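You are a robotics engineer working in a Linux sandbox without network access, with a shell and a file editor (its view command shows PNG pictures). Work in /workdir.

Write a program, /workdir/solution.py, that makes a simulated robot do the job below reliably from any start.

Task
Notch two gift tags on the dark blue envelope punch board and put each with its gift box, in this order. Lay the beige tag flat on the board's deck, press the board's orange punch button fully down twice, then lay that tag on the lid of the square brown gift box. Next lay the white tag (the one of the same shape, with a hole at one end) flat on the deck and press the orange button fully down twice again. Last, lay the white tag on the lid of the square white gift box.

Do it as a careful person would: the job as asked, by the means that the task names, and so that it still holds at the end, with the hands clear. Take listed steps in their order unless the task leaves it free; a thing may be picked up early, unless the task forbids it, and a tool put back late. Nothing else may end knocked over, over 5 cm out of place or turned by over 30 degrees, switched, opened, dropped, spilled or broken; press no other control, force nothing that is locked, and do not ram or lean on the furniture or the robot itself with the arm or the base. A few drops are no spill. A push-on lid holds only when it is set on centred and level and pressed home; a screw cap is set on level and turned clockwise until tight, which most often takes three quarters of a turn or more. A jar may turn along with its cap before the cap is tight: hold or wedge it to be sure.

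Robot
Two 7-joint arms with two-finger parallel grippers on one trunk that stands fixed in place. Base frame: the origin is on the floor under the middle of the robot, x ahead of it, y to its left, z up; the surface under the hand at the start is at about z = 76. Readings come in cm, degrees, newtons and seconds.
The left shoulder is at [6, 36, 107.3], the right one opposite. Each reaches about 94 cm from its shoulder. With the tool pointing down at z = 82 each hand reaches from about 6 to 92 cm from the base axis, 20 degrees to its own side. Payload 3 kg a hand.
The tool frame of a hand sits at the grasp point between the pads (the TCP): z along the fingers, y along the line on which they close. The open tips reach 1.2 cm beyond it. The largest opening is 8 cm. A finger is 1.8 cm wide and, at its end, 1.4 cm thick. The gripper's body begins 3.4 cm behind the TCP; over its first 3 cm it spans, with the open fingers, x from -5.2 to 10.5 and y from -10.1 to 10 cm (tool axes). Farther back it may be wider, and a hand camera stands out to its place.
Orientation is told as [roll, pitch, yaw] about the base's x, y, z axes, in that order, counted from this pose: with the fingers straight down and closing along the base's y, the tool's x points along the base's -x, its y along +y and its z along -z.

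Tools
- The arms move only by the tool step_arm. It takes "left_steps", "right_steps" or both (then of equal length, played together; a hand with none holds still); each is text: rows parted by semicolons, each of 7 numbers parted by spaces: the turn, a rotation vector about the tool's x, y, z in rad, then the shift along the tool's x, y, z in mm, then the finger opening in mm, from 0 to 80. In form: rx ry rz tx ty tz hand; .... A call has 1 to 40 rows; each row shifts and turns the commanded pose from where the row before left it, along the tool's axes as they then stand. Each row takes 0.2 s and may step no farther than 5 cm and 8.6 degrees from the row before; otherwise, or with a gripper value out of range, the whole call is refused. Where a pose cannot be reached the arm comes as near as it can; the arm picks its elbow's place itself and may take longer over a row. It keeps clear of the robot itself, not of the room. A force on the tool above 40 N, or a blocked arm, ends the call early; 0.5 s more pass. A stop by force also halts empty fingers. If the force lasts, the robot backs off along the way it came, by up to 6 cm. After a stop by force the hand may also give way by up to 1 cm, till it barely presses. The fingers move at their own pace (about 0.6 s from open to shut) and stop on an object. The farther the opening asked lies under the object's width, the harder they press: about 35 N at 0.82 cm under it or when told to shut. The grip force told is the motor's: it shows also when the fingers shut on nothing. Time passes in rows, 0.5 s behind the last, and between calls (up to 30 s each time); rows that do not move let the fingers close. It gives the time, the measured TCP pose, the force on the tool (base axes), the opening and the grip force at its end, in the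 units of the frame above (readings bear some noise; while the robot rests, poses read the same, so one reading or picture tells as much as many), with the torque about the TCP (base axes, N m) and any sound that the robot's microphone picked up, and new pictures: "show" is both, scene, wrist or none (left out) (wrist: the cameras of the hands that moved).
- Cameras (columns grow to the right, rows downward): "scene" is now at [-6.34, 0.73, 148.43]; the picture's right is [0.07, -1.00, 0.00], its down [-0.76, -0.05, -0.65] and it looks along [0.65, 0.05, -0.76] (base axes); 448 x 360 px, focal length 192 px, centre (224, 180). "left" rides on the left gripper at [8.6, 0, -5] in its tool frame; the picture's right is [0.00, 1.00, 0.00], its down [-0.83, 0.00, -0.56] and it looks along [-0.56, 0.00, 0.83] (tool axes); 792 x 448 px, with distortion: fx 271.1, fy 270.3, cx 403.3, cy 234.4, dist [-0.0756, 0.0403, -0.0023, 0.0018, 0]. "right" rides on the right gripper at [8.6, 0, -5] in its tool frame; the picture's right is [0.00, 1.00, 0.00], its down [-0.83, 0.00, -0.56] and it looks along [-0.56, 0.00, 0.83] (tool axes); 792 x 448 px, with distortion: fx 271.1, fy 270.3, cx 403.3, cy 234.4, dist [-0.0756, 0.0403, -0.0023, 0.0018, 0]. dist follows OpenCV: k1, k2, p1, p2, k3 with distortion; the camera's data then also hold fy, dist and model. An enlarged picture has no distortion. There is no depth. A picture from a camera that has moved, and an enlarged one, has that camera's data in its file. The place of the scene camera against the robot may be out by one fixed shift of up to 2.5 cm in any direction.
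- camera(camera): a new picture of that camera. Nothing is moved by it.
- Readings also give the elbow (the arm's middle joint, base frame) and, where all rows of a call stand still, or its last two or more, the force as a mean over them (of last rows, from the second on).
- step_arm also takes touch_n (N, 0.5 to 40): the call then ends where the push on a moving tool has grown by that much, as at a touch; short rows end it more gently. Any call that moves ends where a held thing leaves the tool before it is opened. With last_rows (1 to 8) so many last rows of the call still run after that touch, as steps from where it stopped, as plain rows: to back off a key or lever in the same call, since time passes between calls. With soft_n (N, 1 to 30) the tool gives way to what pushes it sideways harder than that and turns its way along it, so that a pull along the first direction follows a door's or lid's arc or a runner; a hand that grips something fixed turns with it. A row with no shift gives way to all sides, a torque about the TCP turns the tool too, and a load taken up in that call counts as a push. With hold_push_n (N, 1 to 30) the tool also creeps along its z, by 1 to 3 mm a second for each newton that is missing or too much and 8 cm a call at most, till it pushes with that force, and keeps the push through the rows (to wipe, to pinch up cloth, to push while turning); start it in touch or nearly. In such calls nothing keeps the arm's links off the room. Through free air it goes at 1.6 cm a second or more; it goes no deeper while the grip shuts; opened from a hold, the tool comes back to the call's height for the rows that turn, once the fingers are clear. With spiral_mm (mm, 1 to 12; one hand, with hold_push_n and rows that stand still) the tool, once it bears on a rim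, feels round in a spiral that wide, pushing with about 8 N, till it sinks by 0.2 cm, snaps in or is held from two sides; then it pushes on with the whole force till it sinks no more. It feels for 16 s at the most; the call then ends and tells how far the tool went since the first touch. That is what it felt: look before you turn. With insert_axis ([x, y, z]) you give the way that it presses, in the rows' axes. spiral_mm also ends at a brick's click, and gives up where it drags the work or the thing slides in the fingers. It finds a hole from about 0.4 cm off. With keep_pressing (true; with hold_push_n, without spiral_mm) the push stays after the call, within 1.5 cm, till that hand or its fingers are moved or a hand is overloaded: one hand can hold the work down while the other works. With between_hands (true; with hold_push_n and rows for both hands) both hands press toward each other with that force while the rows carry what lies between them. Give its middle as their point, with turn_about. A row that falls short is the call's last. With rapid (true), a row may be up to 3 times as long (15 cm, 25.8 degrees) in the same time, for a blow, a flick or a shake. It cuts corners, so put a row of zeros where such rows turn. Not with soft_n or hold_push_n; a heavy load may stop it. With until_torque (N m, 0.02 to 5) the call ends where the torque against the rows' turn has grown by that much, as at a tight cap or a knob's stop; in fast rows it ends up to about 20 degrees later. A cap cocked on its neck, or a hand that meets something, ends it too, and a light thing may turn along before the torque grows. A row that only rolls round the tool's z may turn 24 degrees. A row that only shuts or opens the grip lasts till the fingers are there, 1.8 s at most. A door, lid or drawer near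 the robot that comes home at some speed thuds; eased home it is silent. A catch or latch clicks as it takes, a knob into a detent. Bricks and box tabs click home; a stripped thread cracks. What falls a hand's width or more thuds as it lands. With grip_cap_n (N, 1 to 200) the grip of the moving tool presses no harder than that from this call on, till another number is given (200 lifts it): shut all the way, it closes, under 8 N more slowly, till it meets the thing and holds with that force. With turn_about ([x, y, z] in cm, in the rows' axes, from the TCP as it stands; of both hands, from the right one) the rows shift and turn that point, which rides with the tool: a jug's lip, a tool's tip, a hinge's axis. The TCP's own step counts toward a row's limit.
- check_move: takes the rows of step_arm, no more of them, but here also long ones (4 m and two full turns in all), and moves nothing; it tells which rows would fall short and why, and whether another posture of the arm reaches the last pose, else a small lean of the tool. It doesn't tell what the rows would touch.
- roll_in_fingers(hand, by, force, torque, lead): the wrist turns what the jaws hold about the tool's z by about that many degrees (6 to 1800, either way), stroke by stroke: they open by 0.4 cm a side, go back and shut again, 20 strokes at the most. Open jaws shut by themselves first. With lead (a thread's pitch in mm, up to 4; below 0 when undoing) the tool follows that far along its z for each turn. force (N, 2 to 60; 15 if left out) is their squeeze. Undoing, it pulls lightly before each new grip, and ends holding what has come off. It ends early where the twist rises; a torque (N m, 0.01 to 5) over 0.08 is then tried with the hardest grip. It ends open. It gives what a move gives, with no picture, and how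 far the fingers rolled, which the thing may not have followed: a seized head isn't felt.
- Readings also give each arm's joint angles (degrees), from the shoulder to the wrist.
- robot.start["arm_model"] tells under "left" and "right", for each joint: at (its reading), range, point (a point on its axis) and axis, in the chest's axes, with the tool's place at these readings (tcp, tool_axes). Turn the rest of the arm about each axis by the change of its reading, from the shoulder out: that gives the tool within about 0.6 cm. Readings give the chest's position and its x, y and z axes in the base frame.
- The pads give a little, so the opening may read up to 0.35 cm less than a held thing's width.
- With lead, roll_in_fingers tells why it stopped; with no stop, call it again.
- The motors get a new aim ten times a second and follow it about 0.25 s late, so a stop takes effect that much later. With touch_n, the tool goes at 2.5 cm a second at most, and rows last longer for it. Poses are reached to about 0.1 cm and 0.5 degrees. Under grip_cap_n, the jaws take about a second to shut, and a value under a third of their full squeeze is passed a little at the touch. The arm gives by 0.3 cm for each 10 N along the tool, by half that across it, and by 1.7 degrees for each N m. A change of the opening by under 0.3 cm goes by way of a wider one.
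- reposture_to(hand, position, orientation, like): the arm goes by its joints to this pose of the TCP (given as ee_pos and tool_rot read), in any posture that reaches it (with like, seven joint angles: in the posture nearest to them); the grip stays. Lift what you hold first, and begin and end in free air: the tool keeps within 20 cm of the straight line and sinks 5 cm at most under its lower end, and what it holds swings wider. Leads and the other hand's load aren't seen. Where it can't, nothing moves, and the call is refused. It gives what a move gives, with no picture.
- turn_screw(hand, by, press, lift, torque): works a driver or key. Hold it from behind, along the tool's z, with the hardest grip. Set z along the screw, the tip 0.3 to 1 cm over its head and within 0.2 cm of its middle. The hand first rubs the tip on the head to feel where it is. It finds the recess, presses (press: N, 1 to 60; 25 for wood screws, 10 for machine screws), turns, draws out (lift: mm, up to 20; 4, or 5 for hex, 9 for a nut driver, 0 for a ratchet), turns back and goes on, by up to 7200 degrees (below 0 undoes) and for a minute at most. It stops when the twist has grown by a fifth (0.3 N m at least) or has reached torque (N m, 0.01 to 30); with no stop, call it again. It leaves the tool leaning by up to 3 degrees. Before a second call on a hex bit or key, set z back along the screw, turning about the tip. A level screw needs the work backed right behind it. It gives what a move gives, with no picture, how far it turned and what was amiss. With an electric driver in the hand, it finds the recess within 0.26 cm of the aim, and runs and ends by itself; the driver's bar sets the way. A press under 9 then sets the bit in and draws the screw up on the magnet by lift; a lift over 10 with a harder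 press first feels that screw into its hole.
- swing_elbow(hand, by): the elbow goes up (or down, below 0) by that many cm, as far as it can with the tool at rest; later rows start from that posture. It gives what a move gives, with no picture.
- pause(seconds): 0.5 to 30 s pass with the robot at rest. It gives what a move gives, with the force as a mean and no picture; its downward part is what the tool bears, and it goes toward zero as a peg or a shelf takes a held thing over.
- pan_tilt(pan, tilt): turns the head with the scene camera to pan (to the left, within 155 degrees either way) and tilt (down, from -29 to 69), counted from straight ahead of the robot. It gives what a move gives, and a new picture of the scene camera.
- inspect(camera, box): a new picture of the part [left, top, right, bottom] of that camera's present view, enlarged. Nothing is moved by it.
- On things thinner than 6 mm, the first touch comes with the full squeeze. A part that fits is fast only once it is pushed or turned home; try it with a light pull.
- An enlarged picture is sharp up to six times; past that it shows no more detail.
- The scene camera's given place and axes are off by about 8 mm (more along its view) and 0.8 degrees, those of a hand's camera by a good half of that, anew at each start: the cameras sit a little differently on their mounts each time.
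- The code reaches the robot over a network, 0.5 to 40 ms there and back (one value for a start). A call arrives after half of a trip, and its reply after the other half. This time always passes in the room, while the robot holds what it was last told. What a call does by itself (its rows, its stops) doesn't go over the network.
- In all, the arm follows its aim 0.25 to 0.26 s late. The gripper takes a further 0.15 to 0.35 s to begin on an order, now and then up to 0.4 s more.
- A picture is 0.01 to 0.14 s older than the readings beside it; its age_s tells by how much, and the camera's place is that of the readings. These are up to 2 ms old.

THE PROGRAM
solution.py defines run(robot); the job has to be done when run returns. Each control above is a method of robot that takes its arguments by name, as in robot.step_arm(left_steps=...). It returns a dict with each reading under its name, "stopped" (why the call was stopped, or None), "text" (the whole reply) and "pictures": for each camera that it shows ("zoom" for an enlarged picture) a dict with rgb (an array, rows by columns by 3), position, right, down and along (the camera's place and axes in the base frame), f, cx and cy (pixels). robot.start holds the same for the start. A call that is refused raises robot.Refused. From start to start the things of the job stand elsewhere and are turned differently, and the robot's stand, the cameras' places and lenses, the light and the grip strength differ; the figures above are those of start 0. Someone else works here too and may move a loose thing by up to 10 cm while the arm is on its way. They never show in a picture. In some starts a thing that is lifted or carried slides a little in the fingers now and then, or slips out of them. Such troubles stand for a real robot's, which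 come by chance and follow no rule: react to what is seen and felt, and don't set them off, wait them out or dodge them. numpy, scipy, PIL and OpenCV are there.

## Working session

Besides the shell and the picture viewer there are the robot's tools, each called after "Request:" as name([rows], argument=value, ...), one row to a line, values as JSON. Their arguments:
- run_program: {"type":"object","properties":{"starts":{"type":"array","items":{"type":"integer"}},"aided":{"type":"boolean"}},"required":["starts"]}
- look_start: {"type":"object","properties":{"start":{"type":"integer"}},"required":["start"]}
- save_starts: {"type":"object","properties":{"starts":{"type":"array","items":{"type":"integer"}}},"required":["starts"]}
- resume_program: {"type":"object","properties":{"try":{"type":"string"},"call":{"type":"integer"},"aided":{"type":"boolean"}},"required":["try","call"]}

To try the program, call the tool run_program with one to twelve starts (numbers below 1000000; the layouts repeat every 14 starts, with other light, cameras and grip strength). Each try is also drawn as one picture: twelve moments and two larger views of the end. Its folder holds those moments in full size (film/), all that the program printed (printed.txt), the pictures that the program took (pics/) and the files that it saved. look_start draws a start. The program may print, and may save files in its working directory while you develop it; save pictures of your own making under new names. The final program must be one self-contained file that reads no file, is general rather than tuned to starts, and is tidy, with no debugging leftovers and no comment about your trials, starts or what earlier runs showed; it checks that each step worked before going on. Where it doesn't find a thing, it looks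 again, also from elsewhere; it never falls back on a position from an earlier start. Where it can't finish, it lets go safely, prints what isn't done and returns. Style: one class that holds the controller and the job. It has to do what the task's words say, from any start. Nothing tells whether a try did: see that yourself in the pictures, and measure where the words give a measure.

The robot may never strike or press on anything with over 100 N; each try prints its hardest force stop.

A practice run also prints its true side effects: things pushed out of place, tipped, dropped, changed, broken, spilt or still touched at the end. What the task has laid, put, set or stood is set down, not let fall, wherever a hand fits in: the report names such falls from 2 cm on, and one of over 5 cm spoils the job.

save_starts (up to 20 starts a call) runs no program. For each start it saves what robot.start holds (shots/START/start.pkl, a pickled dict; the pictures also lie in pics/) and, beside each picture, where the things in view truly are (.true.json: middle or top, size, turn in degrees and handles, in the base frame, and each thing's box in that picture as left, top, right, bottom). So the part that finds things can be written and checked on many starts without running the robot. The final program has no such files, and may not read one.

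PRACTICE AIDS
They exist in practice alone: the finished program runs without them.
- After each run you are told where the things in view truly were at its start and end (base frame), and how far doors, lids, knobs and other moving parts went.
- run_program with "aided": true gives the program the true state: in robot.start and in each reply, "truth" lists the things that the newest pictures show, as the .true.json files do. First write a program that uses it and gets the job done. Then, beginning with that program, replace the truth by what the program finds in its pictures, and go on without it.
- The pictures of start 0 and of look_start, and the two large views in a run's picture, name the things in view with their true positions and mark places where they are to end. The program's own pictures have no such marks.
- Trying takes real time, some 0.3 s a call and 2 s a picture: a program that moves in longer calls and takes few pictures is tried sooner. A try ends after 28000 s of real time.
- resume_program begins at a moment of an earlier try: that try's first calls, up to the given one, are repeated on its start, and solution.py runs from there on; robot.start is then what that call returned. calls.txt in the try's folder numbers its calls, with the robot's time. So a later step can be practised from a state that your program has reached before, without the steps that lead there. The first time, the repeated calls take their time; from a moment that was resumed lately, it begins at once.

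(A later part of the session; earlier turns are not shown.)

View /workdir/v/g0.png

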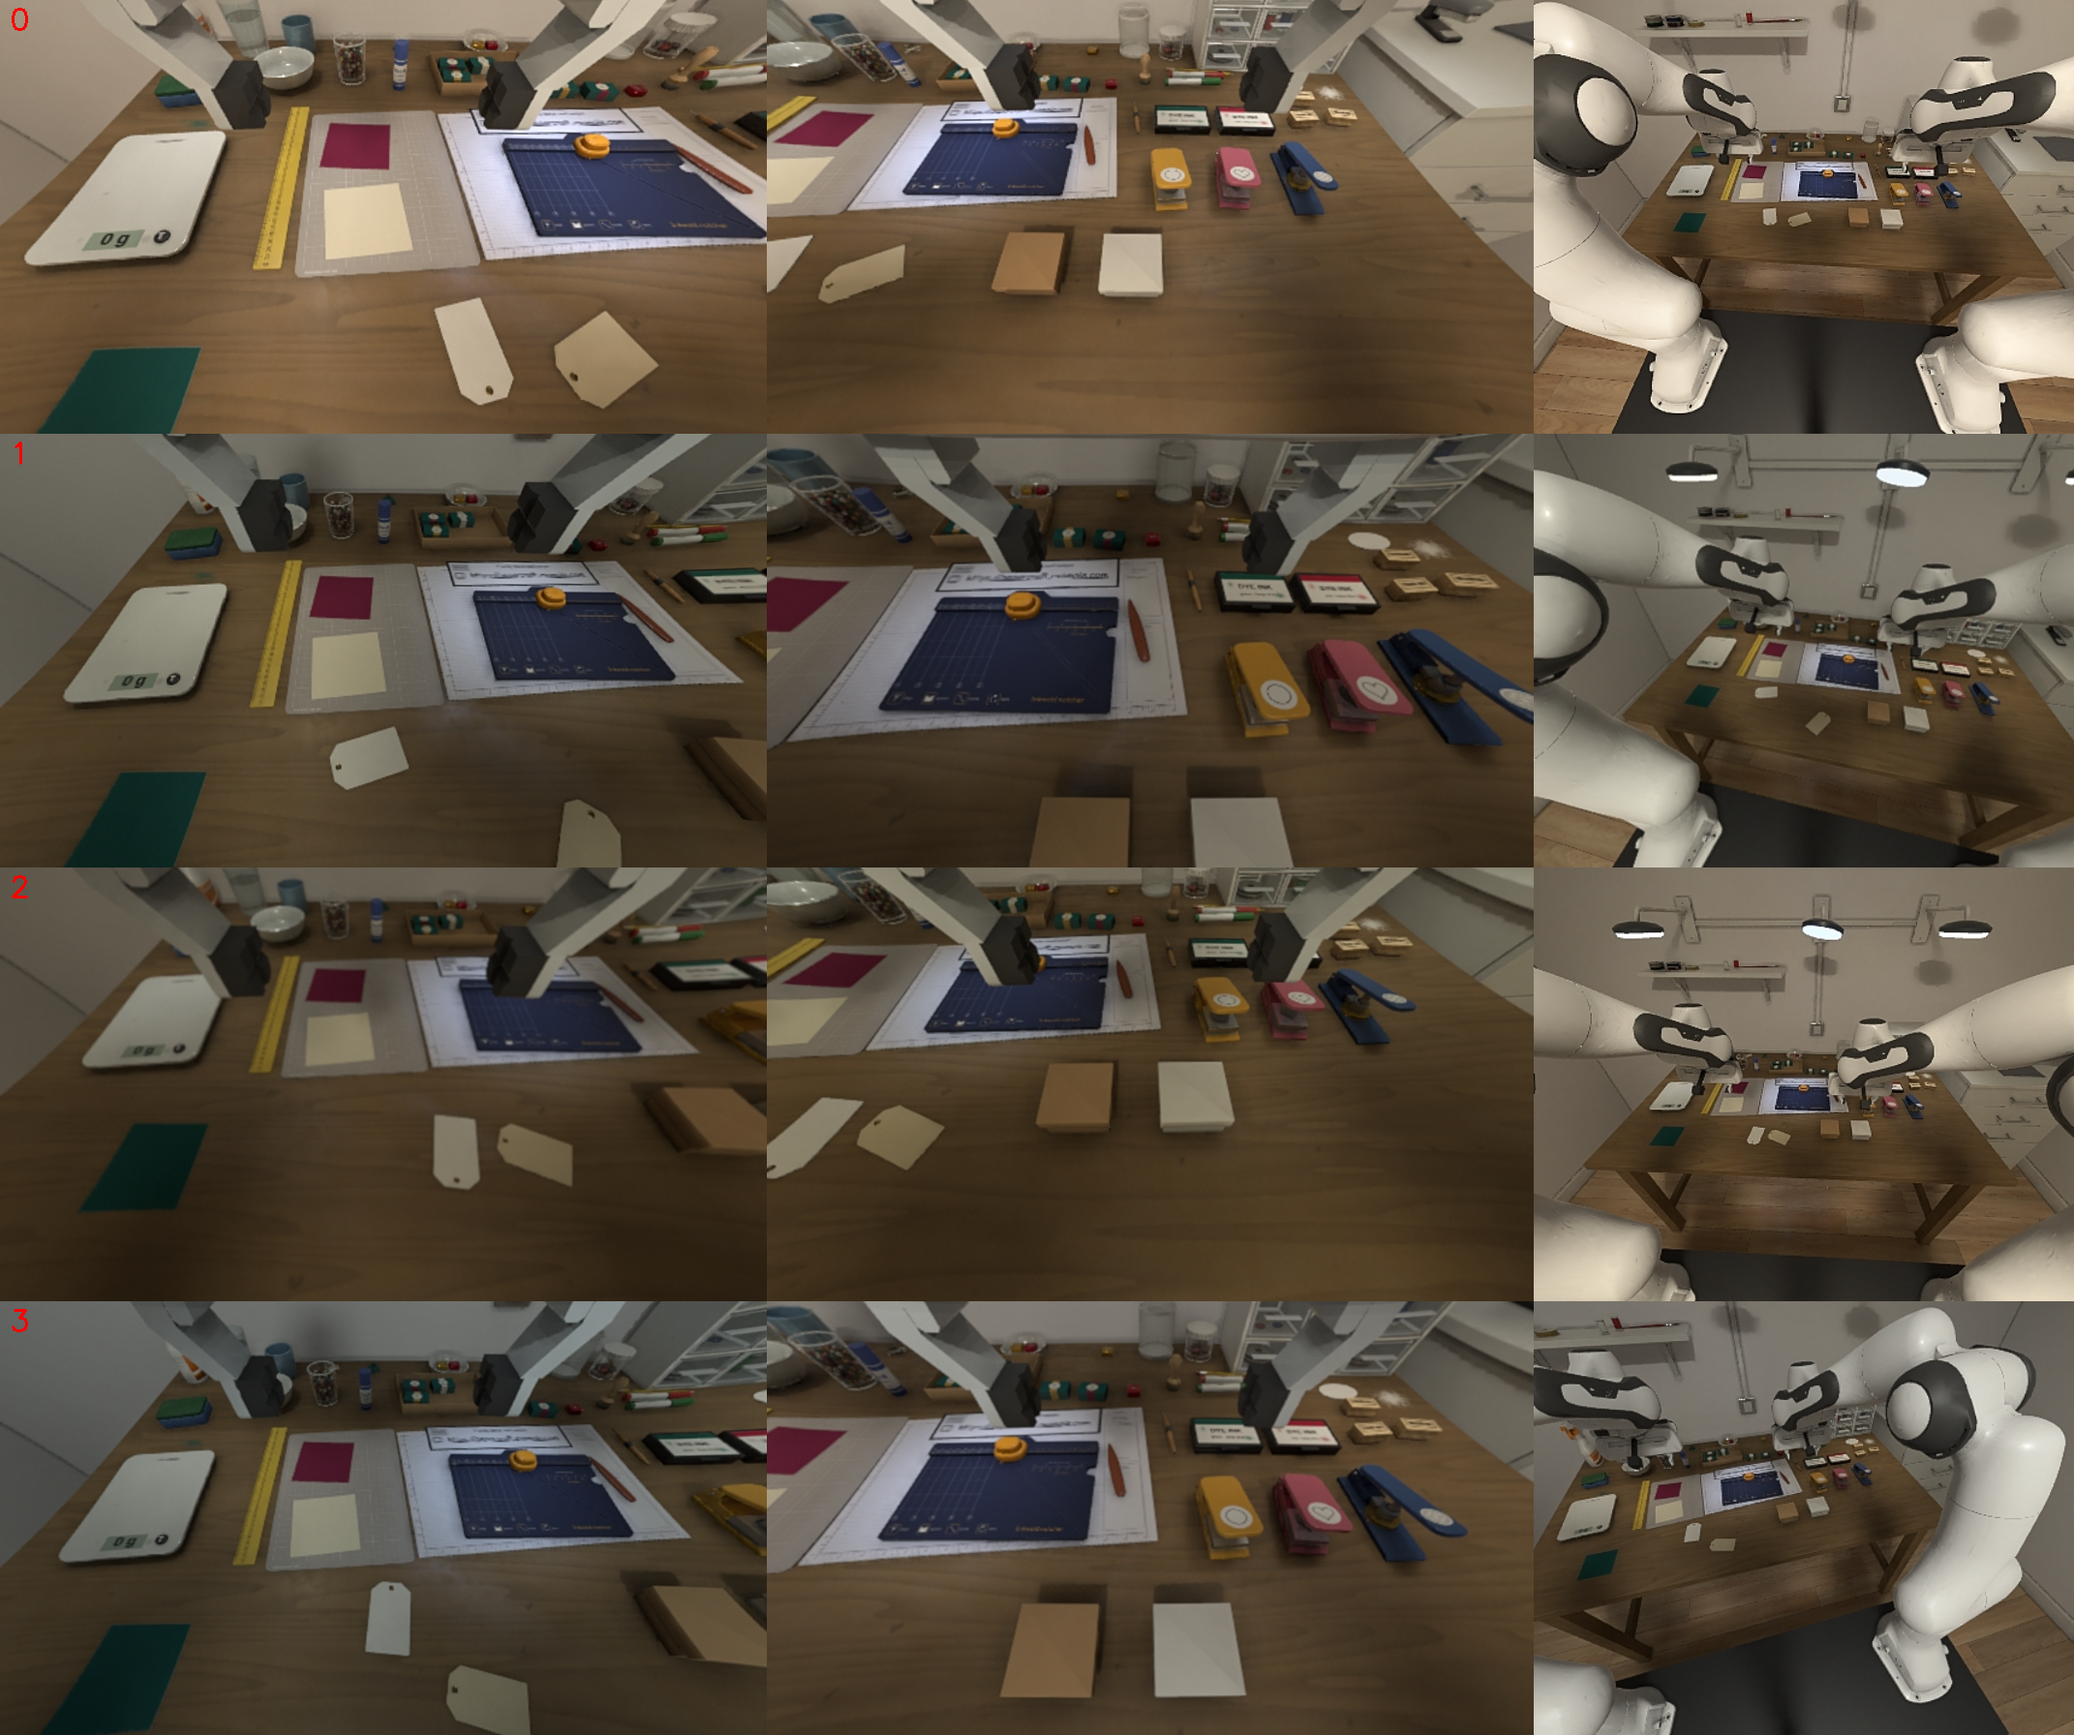

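View /workdir/v/g2.png

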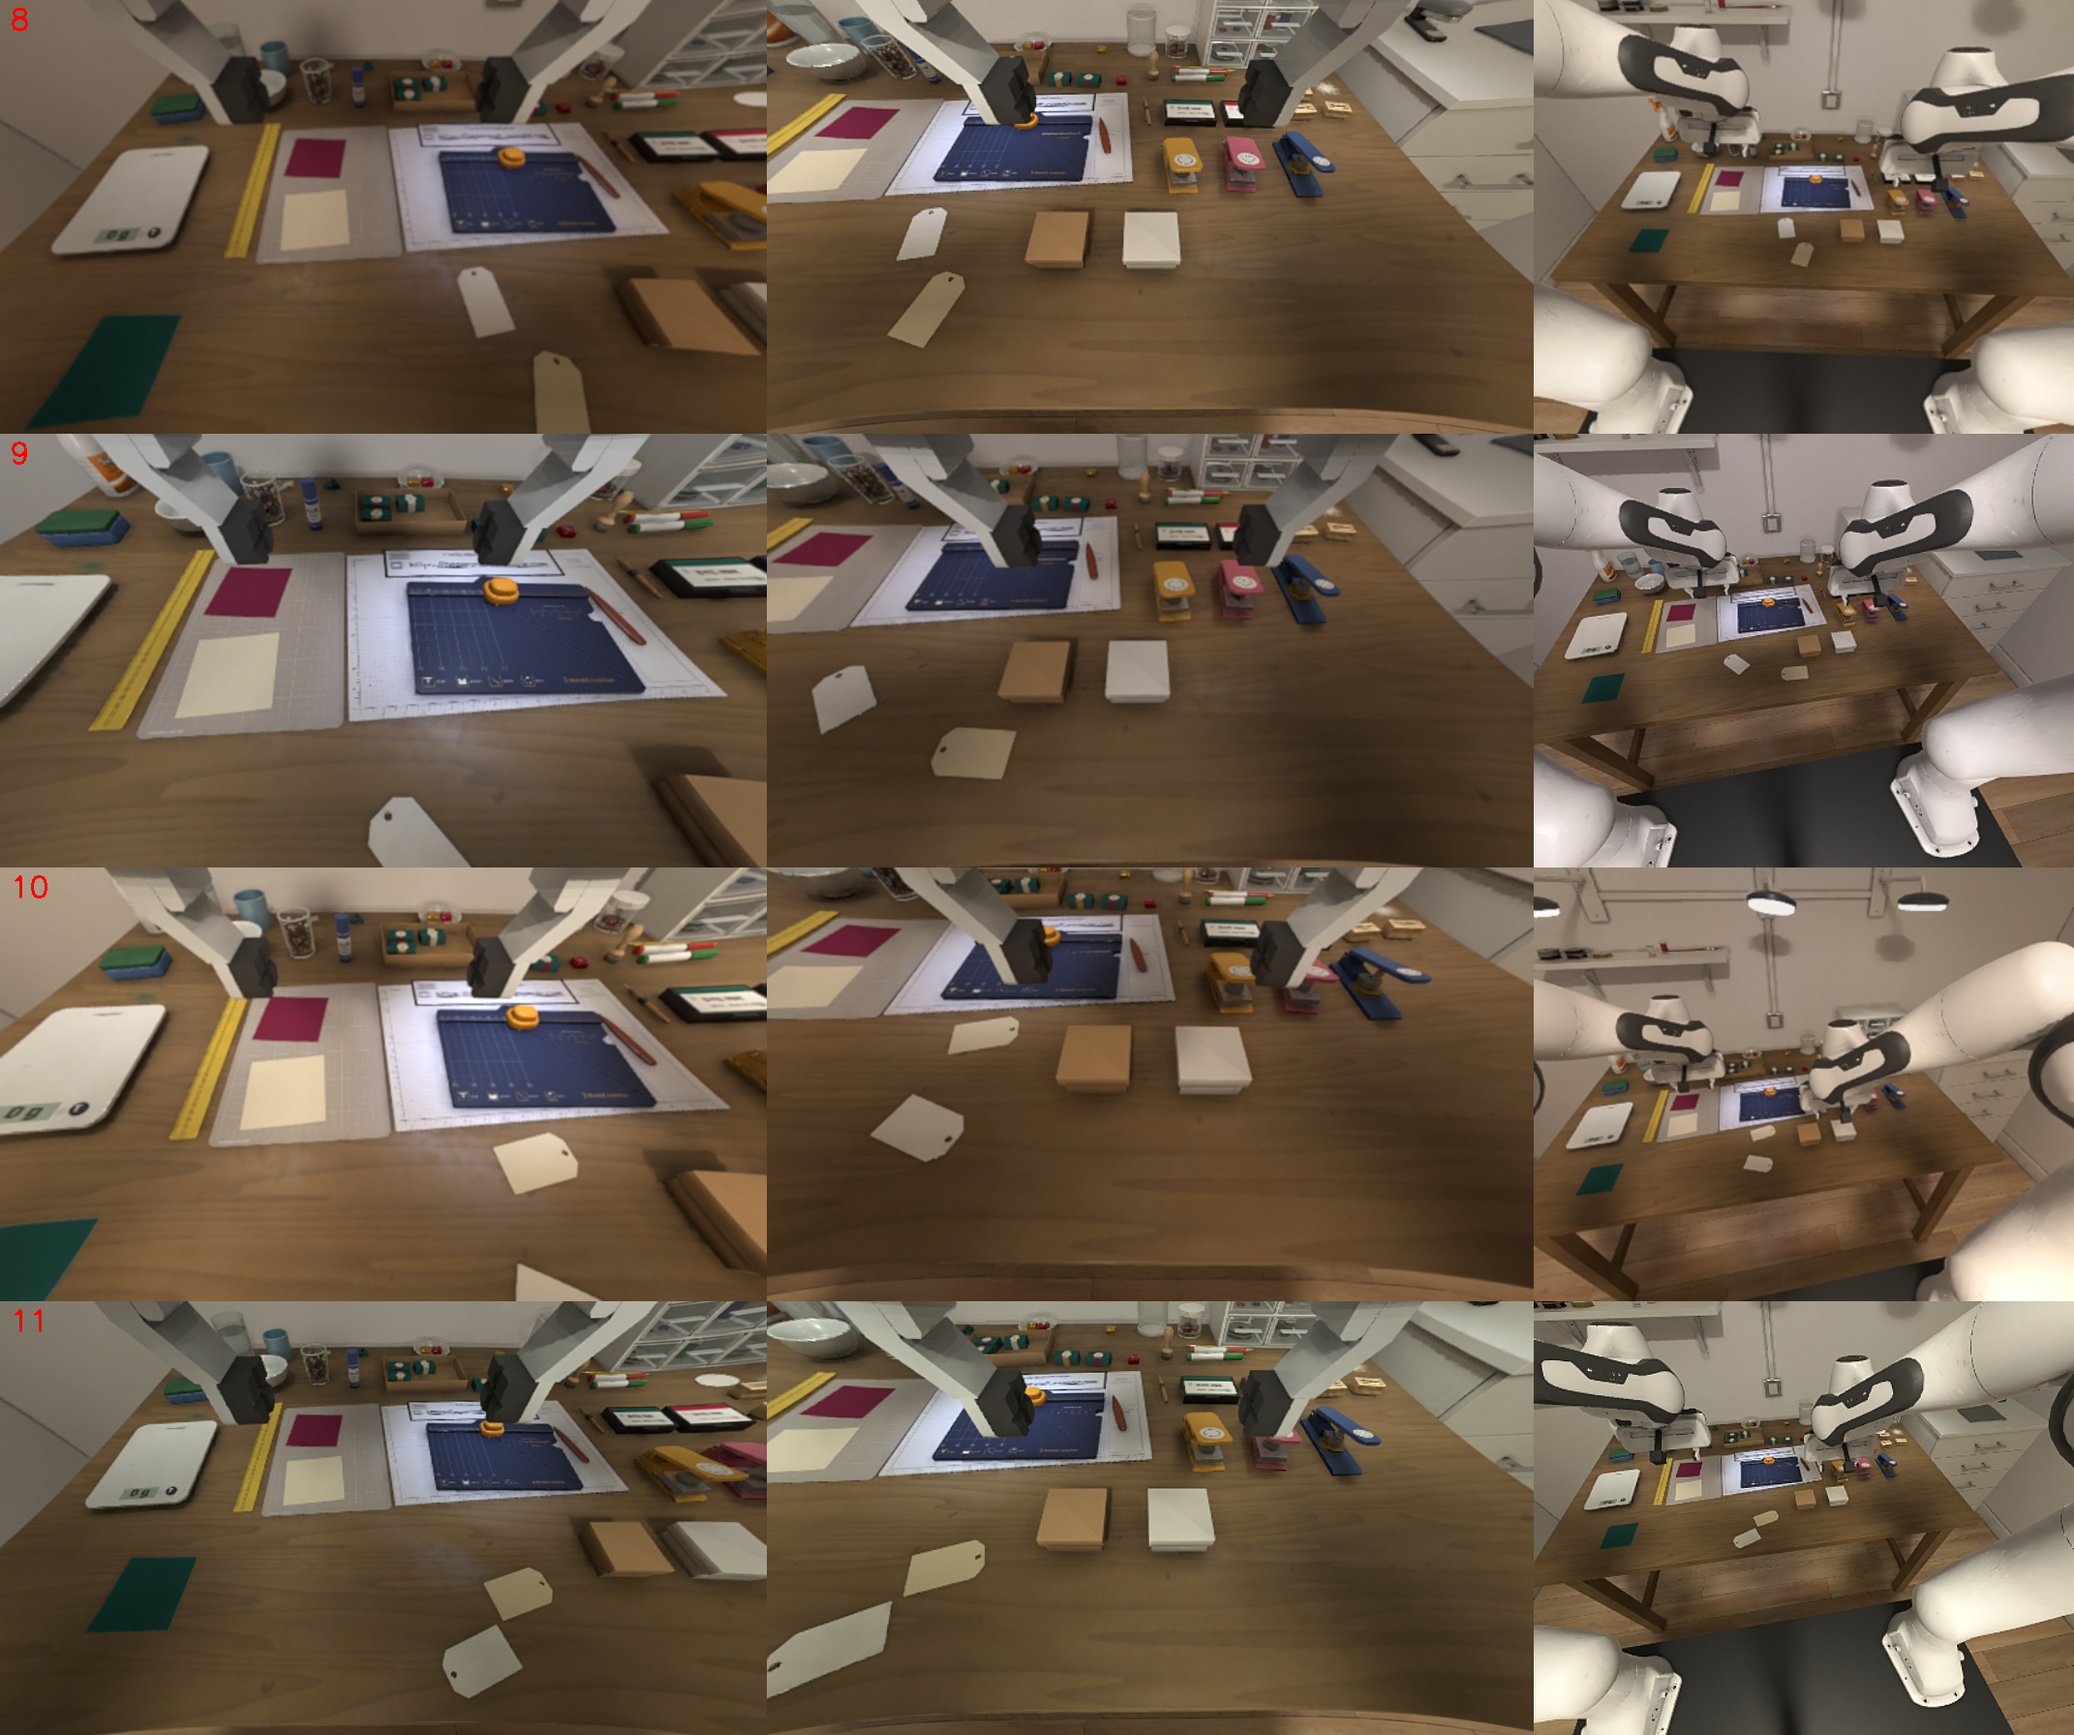

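```bash
cd /workdir; cat > kin.py <<'E'
import pickle, numpy as np
from scipy.spatial.transform import Rotation as Rot
from scipy.optimize import least_squares
st=pickle.load(open('/workdir/shots/0/start.pkl','rb'))
R0=np.diag([-1.,1,-1])
def fk(hand,q):
    m=st['arm_model'][hand]
    R=np.eye(3);t=np.zeros(3)
    for a,p,d in zip(m['axis'],m['point'],np.radians(np.array(q)-m['at'])):
        a=np.array(a)/np.linalg.norm(a);p=np.array(p)
        r=Rot.from_rotvec(a*d).as_matrix()
        t=t+R@(p-r@p);R=R@r
    return R@np.array(m['tcp'])+t+np.array(st['chest position']),R@np.array(m['tool_axes']).T
def ik(hand,p,R,q0=None):
    m=st['arm_model'][hand]
    q0=np.array(m['at'] if q0 is None else q0,float)
    lo,hi=np.array(m['range']).T
    lo=lo.copy();lo[3]=28
    def f(q):
        pp,RR=fk(hand,q)
        return np.r_[pp-p,20*Rot.from_matrix(R.T@RR).as_rotvec(),0.002*q[2]]
    r=least_squares(f,np.clip(q0,lo+1,hi-1),bounds=(lo,hi))
    return r.x,np.linalg.norm(r.fun[:6])
def pose(yaw,lean=0):
    return Rot.from_euler('z',yaw,degrees=True).as_matrix()@Rot.from_euler('y',-lean,degrees=True).as_matrix()@R0
if __name__=='__main__':
    np.set_printoptions(precision=1,suppress=True)
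    for h in ('left','right'):
        for yaw in (-150,-120,-90,0,90,120,150):
            q,e=ik(h,np.array([50,5,77.2]),pose(yaw));print(h,yaw,q,round(e,2))
    for x in (72,74,76,77,78,79):
        q,e=ik('right',np.array([x,0,78.4]),pose(0));print(x,q,round(e,2))
    for lean in (0,10,15,20,25,30,35):
        q,e=ik('right',np.array([87.5,-1.7,80.]),pose(23,lean));print('button',lean,q,round(e,2))
        q,e=ik('right',np.array([79,0.3,78.4]),pose(0,lean));print('deck',lean,q,round(e,2))
E
python3 kin.py
```

```text
left -150 [  35.2   30.2    0.   127.8    0.    22.  -114.8] 0.0
left -120 [ 35.2  30.2   0.  127.8   0.   22.  -84.8] 0.0
left -90 [ 35.2  30.2   0.  127.8   0.   22.  -54.8] 0.0
left 0 [ 35.2  30.2   0.  127.8   0.   22.   35.2] 0.0
left 90 [ 42.6  30.5  -6.5 127.7   8.7  22.2 119. ] 0.0
left 120 [ 82.8  42.8 -43.8 123.7  54.3  35.4 119. ] 0.0
left 150 [ 99.1  59.5 -61.6 126.3  90.   50.4 119. ] 4.65
right -150 [ 90.8  51.  -46.4 118.3  90.   34.9 119. ] 7.48
right -120 [107.3  84.5 -75.2 108.2  89.8  74.3 119. ] 0.32
right -90 [ 60.6  38.8 -17.  113.5  21.   30.7 119. ] 0.0
right 0 [ 43.   37.    0.  114.2   0.   28.8  43. ] 0.0
right 90 [ 43.   37.    0.  114.2   0.   28.8 -47. ] 0.0
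right 120 [ 43.   37.    0.  114.2   0.   28.8 -77. ] 0.0
right 150 [  43.    37.     0.   114.2    0.    28.8 -107. ] 0.0
72 [28.6 58.6  0.  70.1  0.  51.3 28.6] 0.0
74 [27.9 63.1  0.  61.7  0.  55.2 27.9] 0.0
76 [27.2 69.1  0.  50.5  0.  60.4 27.2] 0.0
77 [26.9 73.5  0.  42.2  0.  64.3 26.9] 0.0
78 [26.5 81.3  0.1 28.  -0.1 70.4 26.6] 0.18
79 [26.2 81.4  0.1 28.  -0.1 69.  26.2] 0.82
button 0 [22.8 81.2  0.1 28.  -0.1 59.9 -0.2] 5.85
deck 0 [26.4 81.4  0.1 28.  -0.1 68.8 26.4] 0.91
button 10 [22.8 82.3  0.1 28.  -0.1 53.3 -0.2] 3.65
deck 10 [27.2 70.1  0.  51.  -5.9 50.1 30.6] 0.0
button 15 [22.8 83.   0.1 28.  -0.1 49.7 -0.2] 2.61
deck 15 [ 27.3  66.6  -0.   59.2 -10.4  41.3  34.3] 0.0
button 20 [22.8 83.7  0.1 28.  -0.1 45.7 -0.2] 1.62
deck 20 [ 27.3  64.4   0.   64.9 -16.3  33.8  39.5] 0.0
button 25 [22.8 84.6  0.2 28.  -0.1 41.3 -0.2] 0.71
deck 25 [ 26.9  63.1  -0.   68.9 -24.5  27.5  46.7] 0.0
button 30 [22.8 82.5  0.  33.8  0.2 33.6 -0.3] 0.0
deck 30 [ 26.4  62.5  -0.   71.4 -35.3  22.6  56.4] 0.0
button 35 [22.8 77.9  0.  44.9  0.3 22.1 -0.4] 0.0
deck 35 [ 25.7  62.3  -0.   72.4 -48.7  19.3  68.5] 0.0
```

```bash
cd /workdir; cat > base.py <<'E'
import numpy as np, cv2, pickle
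from scipy.spatial.transform import Rotation as Rot
np.set_printoptions(precision=2,suppress=True)
R0=np.diag([-1.,1,-1])
def ori(yaw,lean=0,roll=0):
    return Rot.from_euler('z',yaw,degrees=True).as_matrix()@Rot.from_euler('y',-lean,degrees=True).as_matrix()@Rot.from_euler('z',roll,degrees=True).as_matrix()@R0
class B:
    def __init__(s,robot):
        s.r=robot;s.st=dict(robot.start);s.open={'left':80,'right':80};s.n=0
    def pose(s,h):
        return np.array(s.st[h+'_ee_pos'],float),Rot.from_euler('xyz',s.st[h+'_tool_rot'],degrees=True).as_matrix()@R0
    def rows(s,h,p1,R1,step=4,turn=8,hand=None):
        p,R=s.pose(h)
        if R1 is None:R1=R
        rv=Rot.from_matrix(R.T@R1).as_rotvec()
        n=max(1,int(np.ceil(max(np.linalg.norm(p1-p)/step,np.degrees(np.linalg.norm(rv))/turn))))
        out=[]
        for i in range(n):
            Ri=R@Rot.from_rotvec(rv*i/n).as_matrix()
            out.append([*(rv/n),*(Ri.T@(p1-p)/n*10),s.open[h]])
        return out
    def send(s,h,rows,tag='',**k):
        txt=';'.join(' '.join('%.5f'%v for v in r) for r in rows)
        r=s.r.step_arm(**{h+'_steps':txt},**k)
        s.st.update(r);s.n+=1
        print(s.n,tag,h,'t',r['t'],r[h+'_ee_pos'],r[h+'_tool_rot'],'F',r[h+'_force'],'T',r[h+'_torque'],'w',r[h+'_width'],r[h+'_grasp_force'],'stop',r['stopped'])
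        return r
    def go(s,h,p,R=None,step=4,tag='',**k):
        return s.send(h,s.rows(h,np.array(p,float),R,step),tag,**k)
    def grip(s,h,mm,n=1,**k):
        s.open[h]=mm
        return s.send(h,[[0]*6+[mm]]*n,'grip',**k)
    def truth(s,r=None):
        r=r or s.st
        for t in r.get('truth',[]):
            if 'tag' in t['name'] or 'orange' in t['name']:print('    ',t)
    def snap(s,h,name):
        r=s.r.camera(camera=h);pickle.dump(r,open(name+'.pkl','wb'));s.truth(r);return r
E
cat base.py > solution.py; cat >> solution.py <<'E'
def run(robot):
    b=B(robot)
    print(robot.start['truth'])
    h='left'
    r=robot.check_move(left_steps='0 0 0 -300 -300 200 80');print(r)
    R=ori(116-180)
    r=b.go(h,[54.1,9.9,90],R,show='wrist');print(r['text'],r.keys());b.truth()
    b.go(h,[54.1,9.9,79],R,show='wrist')
    r=b.go(h,[54.1,9.9,76.5],R,step=0.2,touch_n=3,show='wrist');print(r['text'])
    b.send(h,[[0]*6+[80]]*3)
    r=b.grip(h,0,show='wrist');print(r['text']);b.truth()
    p,_=b.pose(h)
    b.go(h,p+[0,0,3],R,step=1,show='both');b.truth()
    b.go(h,[74,0.3,80.5],ori(-90),step=2,show='both');b.truth()
    b.go(h,[74,0.3,77.7],ori(-90),step=0.2,touch_n=3,show='wrist');b.truth()
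    b.grip(h,70,show='wrist');b.truth()
    p,_=b.pose(h)
    b.go(h,p+[0,0,10],show='wrist');b.truth()
    b.go(h,[50,30,100],ori(0),show='both');b.truth()
    h='right'
    b.go(h,[70,-5,95],ori(23),show='wrist');b.truth()
    b.grip(h,0)
    b.go(h,[70,-5,95],ori(23,0,90))
    b.go(h,[70,-5,95],ori(23,0,180),show='wrist')
    r=b.go(h,[82.2,-1.8,84],ori(23,25,180),show='both');print(r['text'])
    r=b.go(h,[82.2,-1.8,79],step=0.2,touch_n=2,show='both');b.truth()
    for i in range(14):
        R=b.pose(h)[1]
        r=b.send(h,[[0,0,0,*(R.T@[0,0,-1.5]),0],[0]*7,[0]*7],show='scene');b.truth()
        if r['stopped'] or r[h+'_force'][2]>33:break
    print(r['text'])
    p,_=b.pose(h)
    b.go(h,p+[0,0,6],step=1,show='both');b.truth()
E
```

```text
(no output)
```

Request:
run_program(starts=[0], aided=true)

```text
start 0: the program ran to its end; ended at 54 s after 33 calls; force stops 0; side effects: none; picture: runs/002_start0/film.png
truly, at the start (base frame, cm): chipboard tag middle [54.1, 9.9, 76.1], turned 116.0 degrees; punch board deck top [74.0, 0.3, 77.2], turned -90.0 degrees; orange punch button middle [82.5, -1.7, 79.1], slid to -0.0 (shut 0.0, open 0.8); brown gift box lid top [55.0, -14.0, 79.7], turned -90.0 degrees; chipboard tag middle [55.1, 22.4, 76.1], turned -168.0 degrees; white gift box lid top [55.0, -27.0, 79.7], turned -90.0 degrees; card square middle [70.4, 33.5, 76.3]; gift box lid middle [55.0, -27.0, 78.9], turned -90.0 degrees; gift box middle [55.0, -27.0, 77.7], turned -90.0 degrees; craft mat middle [78.1, 31.5, 76.1], turned -86.0 degrees; gift box lid middle [55.0, -14.0, 78.9], turned -90.0 degrees; circle punch lever middle [69.7, -32.6, 80.2], turned to -0.0 degrees (shut 0.0, open 7.0); gift box middle [55.0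, -14.0, 77.7], turned -90.0 degrees; ruler middle [79.0, 45.5, 76.1], turned 2.0 degrees; card square middle [84.4, 35.1, 76.3]; kitchen scale tare button middle [66.8, 57.9, 77.9], slid to -0.0 (shut 0.0, open 0.2)
truly, at the end (base frame, cm): chipboard tag middle [74.1, 0.3, 77.3], turned 90.0 degrees; punch board deck top [74.1, 0.3, 77.2], turned -90.0 degrees; orange punch button middle [82.6, -1.6, 79.1], slid to -0.0 (shut 0.0, open 0.8); brown gift box lid top [55.0, -14.0, 79.7], turned -90.0 degrees; chipboard tag middle [55.1, 22.4, 76.1], turned -168.0 degrees; white gift box lid top [55.0, -27.0, 79.7], turned -90.0 degrees; grid paper pad middle [80.0, -1.5, 76.2], turned -86.0 degrees; envelope punch board middle [76.7, -1.7, 77.5], turned -90.0 degrees; web address sign middle [91.1, 0.0, 76.4]; scoring tool middle [79.7, -17.9, 76.7], turned 13.0 degrees; swap box middle [100.5, -5.0, 76.9], turned -89.0 degrees; swap box middle [99.8, -12.5, 76.9], turned -97.0 degrees; ball stylus middle [88.4, -26.7, 76.4], turned 6.0 degrees; cardboard tray middle [105.5, 10.0, 77.4], turned -87.0 degrees; wrapped chocolate middle [100.5, -20.5, 76.6], turned -87.0 degrees; swap box middle [102.5, 16.0, 77.3], turned -97.0 degrees
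truly, parts that move: orange punch button slides from 0 (shut) to 8 (open) mm: -0 at the start, -0 to 8 on the way, -0 at the end; circle punch lever turns from 0 (shut) to 7 (open) degrees: -0 at the start, -0 to -0 on the way, -0 at the end; kitchen scale tare button slides from 0 (shut) to 2 (open) mm: -0 at the start, -0 to -0 on the way, -0 at the end; heart punch lever turns from 0 (shut) to 7 (open) degrees: -0 at the start, -0 to -0 on the way, -0 at the end
ot_top_z': [76.0, 76.2]}
30  right t 51.4 [82.35, -1.75, 80.3] [0.1, 25.5, -157.1] F [-6.7, -4.2, 16.2] T [-0.04, 0.17, 0.01] w 0.01 27.8 stop None
     {'name': 'chipboard tag', 'centre': [74.1, 0.3, 77.3], 'size': [9.0, 5.4, 0.2], 'yaw': 90.0, 'tilt': 0, 'foot_top_z': [77.2, 77.4]}
     {'name': 'orange punch button', 'centre': [82.5, -1.7, 78.3], 'moves': 'slides', 'axis': [0.0, 0.0, -1.0], 'now': 0.8, 'shut_open': [0.0, 0.8]}
     {'name': 'chipboard tag', 'centre': [55.1, 22.4, 76.1], 'size': [9.0, 5.4, 0.2], 'yaw': -168.0, 'tilt': 0, 'foot_top_z': [76.0, 76.2]}
31  right t 52.5 [82.36, -1.75, 80.3] [0.1, 25.5, -157.1] F [-7.9, -3.3, 19.8] T [-0.05, 0.18, 0.0] w 0.01 27.0 stop None
     {'name': 'chipboard tag', 'centre': [74.1, 0.3, 77.3], 'size': [9.0, 5.4, 0.2], 'yaw': 90.0, 'tilt': 0, 'foot_top_z': [77.2, 77.4]}
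     {'name': 'orange punch button', 'centre': [82.6, -1.7, 78.3], 'moves': 'slides', 'axis': [0.0, 0.0, -1.0], 'now': 0.8, 'shut_open': [0.0, 0.8]}
     {'name': 'chipboard tag', 'centre': [55.1, 22.4, 76.1], 'size': [9.0, 5.4, 0.2], 'yaw': -168.0, 'tilt': 0, 'foot_top_z': [76.0, 76.2]}
t: 52.5
left_ee_pos: [49.93, 30.04, 99.88]
left_tool_rot: [-0.2, 0.1, 0.0]
left_force: [0.5, 0.9, 0.6]
left_mean force: [0.27, 0.35, -0.13]
left_torque: [0.0, 0.02, 0.0]
left_width: 6.98
left_grasp_force: 0.0
left_joint angles: [2.9, -12.1, 4.7, 143.7, 1.6, 48.5, 6.5]
left_elbow: [7.36, 35.3, 140.08]
right_ee_pos: [82.36, -1.75, 80.3]
right_tool_rot: [0.1, 25.5, -157.1]
right_force: [-7.9, -3.3, 19.8]
right_mean force: [-8.29, -3.98, 19.04]
right_torque: [-0.05, 0.18, 0.0]
right_width: 0.01
right_grasp_force: 27.0
right_joint angles: [5.9, 69.6, 28.4, 62.4, -44.6, 31.1, -157.4]
right_elbow: [37.55, -29.14, 111.68]
right joints allow a turn about the tool's z of: [320.0, -50.0]
chest position: [-0.06, 0.0, 107.32]
chest axes: [[1.0, 0.0, 0.0007], [0.0, 1.0, 0.0001], [-0.0007, -0.0001, 1.0]]
head pan, tilt: [4.2, 49.2]
32  right t 54.3 [82.36, -1.73, 84.96] [0.1, 25.2, -157.2] F [0.5, -0.7, 0.0] T [0.0, -0.03, -0.02] w 0.01 27.9 stop None
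     {'name': 'chipboard tag', 'centre': [74.1, 0.3, 77.3], 'size': [9.0, 5.4, 0.2], 'yaw': 90.0, 'tilt': 0, 'foot_top_z': [77.2, 77.4]}
     {'name': 'orange punch button', 'centre': [82.6, -1.6, 79.1], 'moves': 'slides', 'axis': [0.0, 0.0, -1.0], 'now': -0.0, 'shut_open': [0.0, 0.8]}
     {'name': 'chipboard tag', 'centre': [55.1, 22.4, 76.1], 'size': [9.0, 5.4, 0.2], 'yaw': -168.0, 'tilt': 0, 'foot_top_z': [76.0, 76.2]}
```

```bash
cd /workdir; ls runs/002_start0 runs/002_start0/pics | head -30; grep -v "55.1, 22.4" runs/002_start0/printed.txt | cut -c1-330 | grep -v -E "^(left|right|chest|head)[_ ]" | sed -e "s/'size': \[9.0, 5.4, 0.2\],//" -e "s/'moves.*'now'/now/" | awk '!(/chipboard/ && seen[$0]++)' | head -90
```

```text
runs/002_start0:
calls.txt
film
film.png
pics
printed.txt
solution.py

runs/002_start0/pics:
000_left.json
000_left.png
000_right.json
000_right.png
000_scene.json
000_scene.png
002_left.json
002_left.png
003_left.json
003_left.png
004_left.json
004_left.png
007_left.json
007_left.png
008_left.json
008_left.png
008_scene.json
008_scene.png
009_left.json
009_left.png
009_scene.json
1  left t 2.2 [54.06, 9.99, 89.96] [0.0, 0.2, -64.0] F [0.5, 0.7, -1.2] T [-0.01, 0.03, 0.0] w 8.01 0.0 stop None
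t: 2.2
     {'name': 'chipboard tag', 'centre': [54.1, 9.9, 76.1],  'yaw': 116.0, 'tilt': 0, 'foot_top_z': [76.0, 76.2]}
     {'name': 'orange punch button', 'centre': [82.5, -1.7, 79.1], now: -0.0, 'shut_open': [0.0, 0.8]}
2  left t 3.3 [54.27, 9.88, 79.1] [0.1, -0.4, -63.8] F [0.1, 0.5, 0.6] T [0.03, -0.02, 0.02] w 8.01 0.1 stop None
3  left t 6.2 [54.02, 9.87, 77.24] [-0.1, 0.1, -64.1] F [-0.3, 0.4, 0.7] T [-0.01, 0.0, -0.01] w 8.01 0.1 stop stopped in row 12 (left hand): the force on the tool changed by as much as was asked; the commanded pose now lies on the row's line, as far along as the tool got
t: 6.2
stopped in row 12 (left hand): the force on the tool changed by as much as was asked; the commanded pose now lies on the row's line, as far along as the tool got
4  left t 7.3 [54.02, 9.87, 77.24] [-0.1, 0.1, -64.1] F [0.4, -0.1, -0.5] T [0.02, -0.04, 0.0] w 8.01 0.1 stop None
5 grip left t 8.9 [54.02, 9.87, 77.24] [-0.1, 0.1, -64.1] F [0.5, 0.3, 0.3] T [-0.03, -0.03, -0.01] w 5.29 35.1 stop None
t: 8.9
     {'name': 'chipboard tag', 'centre': [54.0, 9.9, 76.1],  'yaw': 116.0, 'tilt': 0, 'foot_top_z': [76.0, 76.2]}
     {'name': 'orange punch button', 'centre': [82.5, -1.7, 79.1], now: -0.0, 'shut_open': [0.0, 0.8]}
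6  left t 10.1 [54.02, 9.83, 80.21] [-0.1, 0.1, -64.1] F [-0.3, 0.0, -0.3] T [0.02, 0.01, 0.05] w 5.29 35.1 stop None
     {'name': 'chipboard tag', 'centre': [54.0, 9.8, 79.1],  'yaw': 116.0, 'tilt': 0, 'foot_top_z': [79.0, 79.2]}
     {'name': 'orange punch button', 'centre': [82.5, -1.7, 79.1], now: -0.0, 'shut_open': [0.0, 0.8]}
7  left t 13.0 [73.98, 0.29, 80.67] [0.0, 0.1, -90.0] F [-0.4, -0.4, 0.5] T [0.03, -0.04, 0.01] w 5.29 34.7 stop None
     {'name': 'chipboard tag', 'centre': [74.0, 0.3, 79.5],  'yaw': 90.0, 'tilt': 0, 'foot_top_z': [79.5, 79.6]}
     {'name': 'orange punch button', 'centre': [82.5, -1.7, 79.1], now: -0.0, 'shut_open': [0.0, 0.8]}
8  left t 16.1 [74.03, 0.28, 78.43] [0.0, 0.1, -89.9] F [0.7, -0.2, -0.8] T [-0.01, 0.01, -0.01] w 5.29 35.4 stop stopped in row 13 (left hand): the force on the tool changed by as much as was asked; the commanded pose now lies on the row's line, as far along as the tool got
     {'name': 'chipboard tag', 'centre': [74.0, 0.3, 77.3],  'yaw': 90.0, 'tilt': 0, 'foot_top_z': [77.2, 77.4]}
     {'name': 'orange punch button', 'centre': [82.5, -1.7, 79.1], now: -0.0, 'shut_open': [0.0, 0.8]}
9 grip left t 17.1 [74.04, 0.28, 78.43] [0.0, 0.1, -89.9] F [0.6, -0.4, 0.2] T [0.04, 0.01, -0.01] w 6.98 0.1 stop None
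     {'name': 'orange punch button', 'centre': [82.5, -1.7, 79.1], now: -0.0, 'shut_open': [0.0, 0.8]}
10  left t 18.2 [74.02, 0.35, 88.46] [0.2, -0.1, -89.9] F [0.4, 0.2, -0.1] T [-0.01, 0.0, -0.03] w 6.98 0.1 stop None
     {'name': 'orange punch button', 'centre': [82.5, -1.7, 79.1], now: -0.0, 'shut_open': [0.0, 0.8]}
11  left t 21.3 [49.98, 30.11, 99.88] [-0.1, 0.2, -0.1] F [-0.6, 0.5, 0.5] T [0.0, 0.01, -0.01] w 6.98 0.1 stop None
     {'name': 'orange punch button', 'centre': [82.5, -1.7, 79.1], now: -0.0, 'shut_open': [0.0, 0.8]}
12  right t 23.5 [69.95, -5.05, 94.8] [-0.1, 0.1, 23.1] F [0.9, 0.9, -0.4] T [-0.03, -0.02, 0.01] w 8.0 0.1 stop None
     {'name': 'orange punch button', 'centre': [82.5, -1.7, 79.1], now: -0.0, 'shut_open': [0.0, 0.8]}
13 grip right t 25.3 [69.96, -5.06, 94.88] [-0.1, 0.0, 23.0] F [0.9, -0.4, 0.5] T [0.01, 0.03, 0.02] w 0.01 27.0 stop None
14  right t 28.2 [70.07, -5.01, 95.08] [0.2, -0.1, 113.0] F [0.0, 0.4, 0.5] T [-0.01, 0.0, -0.01] w 0.01 27.4 stop None
15  right t 31.1 [70.02, -5.01, 94.96] [-0.1, 0.1, -156.8] F [0.5, 0.3, -0.6] T [0.01, 0.01, 0.0] w 0.01 27.8 stop None
16  right t 32.8 [82.14, -1.75, 84.05] [0.1, 25.1, -157.1] F [-0.4, 0.1, 0.8] T [-0.02, 0.0, 0.03] w 0.01 27.1 stop None
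t: 32.8
17  right t 36.7 [82.21, -1.79, 81.13] [0.1, 25.2, -157.2] F [-0.3, 0.3, 0.2] T [-0.02, 0.0, -0.01] w 0.01 27.3 stop stopped in row 17 (right hand): the force on the tool changed by as much as was asked; the commanded pose now lies on the row's line, as far along as the tool got
     {'name': 'chipboard tag', 'centre': [74.1, 0.3, 77.3],  'yaw': 90.0, 'tilt': 0, 'foot_top_z': [77.2, 77.4]}
     {'name': 'orange punch button', 'centre': [82.5, -1.7, 79.1], now: -0.0, 'shut_open': [0.0, 0.8]}
18  right t 37.8 [82.29, -1.81, 81.14] [0.1, 25.3, -157.2] F [-0.3, 0.1, 2.9] T [0.01, 0.0, 0.02] w 0.01 27.3 stop None
     {'name': 'orange punch button', 'centre': [82.5, -1.7, 79.1], now: -0.0, 'shut_open': [0.0, 0.8]}
19  right t 39.0 [82.3, -1.81, 81.11] [0.1, 25.3, -157.2] F [-1.7, -0.3, 4.6] T [-0.02, 0.04, 0.03] w 0.01 27.6 stop None
     {'name': 'orange punch button', 'centre': [82.5, -1.7, 79.0], now: 0.02, 'shut_open': [0.0, 0.8]}
20  right t 40.1 [82.3, -1.81, 81.02] [0.1, 25.3, -157.2] F [-1.5, -0.8, 5.5] T [0.0, 0.03, -0.02] w 0.01 27.4 stop None
     {'name': 'orange punch button', 'centre': [82.5, -1.7, 79.0], now: 0.1, 'shut_open': [0.0, 0.8]}
21  right t 41.2 [82.3, -1.79, 80.89] [0.1, 25.3, -157.2] F [-3.0, -1.6, 5.9] T [0.01, 0.05, -0.01] w 0.01 27.4 stop None
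     {'name': 'orange punch button', 'centre': [82.5, -1.7, 78.8], now: 0.22, 'shut_open': [0.0, 0.8]}
22  right t 42.4 [82.3, -1.78, 80.83] [0.1, 25.3, -157.2] F [-2.7, -2.3, 6.6] T [-0.02, 0.02, 0.03] w 0.01 27.3 stop None
     {'name': 'orange punch button', 'centre': [82.5, -1.7, 78.8], now: 0.28, 'shut_open': [0.0, 0.8]}
23  right t 43.5 [82.31, -1.78, 80.73] [0.1, 25.4, -157.2] F [-3.7, -1.6, 7.9] T [-0.04, 0.08, 0.0] w 0.01 27.1 stop None
     {'name': 'orange punch button', 'centre': [82.5, -1.7, 78.7], now: 0.38, 'shut_open': [0.0, 0.8]}
24  right t 44.6 [82.32, -1.78, 80.62] [0.1, 25.4, -157.2] F [-3.0, -2.2, 8.8] T [-0.06, 0.08, -0.02] w 0.01 27.2 stop None
     {'name': 'orange punch button', 'centre': [82.5, -1.7, 78.6], now: 0.5, 'shut_open': [0.0, 0.8]}
25  right t 45.8 [82.33, -1.8, 80.55] [0.1, 25.4, -157.2] F [-4.0, -3.2, 9.3] T [-0.07, 0.07, -0.03] w 0.01 26.9 stop None
     {'name': 'orange punch button', 'centre': [82.5, -1.7, 78.5], now: 0.57, 'shut_open': [0.0, 0.8]}
26  right t 46.9 [82.3, -1.79, 80.45] [0.1, 25.4, -157.2] F [-4.9, -3.3, 10.2] T [-0.02, 0.11, -0.04] w 0.01 26.9 stop None
     {'name': 'orange punch button', 'centre': [82.5, -1.7, 78.4], now: 0.67, 'shut_open': [0.0, 0.8]}
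27  right t 48.0 [82.3, -1.79, 80.43] [0.1, 25.6, -157.2] F [-2.3, -2.0, 10.9] T [-0.03, 0.06, 0.04] w 0.01 27.4 stop None
     {'name': 'orange punch button', 'centre': [82.5, -1.7, 78.4], now: 0.7, 'shut_open': [0.0, 0.8]}
28  right t 49.1 [82.33, -1.76, 80.31] [0.1, 25.5, -157.1] F [-5.2, -2.9, 13.6] T [-0.05, 0.13, 0.03] w 0.01 26.7 stop None
     {'name': 'orange punch button', 'centre': [82.5, -1.7, 78.3], now: 0.8, 'shut_open': [0.0, 0.8]}
29  right t 50.3 [82.33, -1.76, 80.31] [0.1, 25.6, -157.1] F [-2.4, -2.1, 14.0] T [-0.07, 0.07, -0.02] w 0.01 27.4 stop None
     {'name': 'orange punch button', 'centre': [82.5, -1.7, 78.3], now: 0.8, 'shut_open': [0.0, 0.8]}
30  right t 51.4 [82.35, -1.75, 80.3] [0.1, 25.5, -157.1] F [-6.7, -4.2, 16.2] T [-0.04, 0.17, 0.01] w 0.01 27.8 stop None
     {'name': 'orange punch button', 'centre': [82.5, -1.7, 78.3], now: 0.8, 'shut_open': [0.0, 0.8]}
31  right t 52.5 [82.36, -1.75, 80.3] [0.1, 25.5, -157.1] F [-7.9, -3.3, 19.8] T [-0.05, 0.18, 0.0] w 0.01 27.0 stop None
     {'name': 'orange punch button', 'centre': [82.6, -1.7, 78.3], now: 0.8, 'shut_open': [0.0, 0.8]}
t: 52.5
32  right t 54.3 [82.36, -1.73, 84.96] [0.1, 25.2, -157.2] F [0.5, -0.7, 0.0] T [0.0, -0.03, -0.02] w 0.01 27.9 stop None
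     {'name': 'orange punch button', 'centre': [82.6, -1.6, 79.1], now: -0.0, 'shut_open': [0.0, 0.8]}
```

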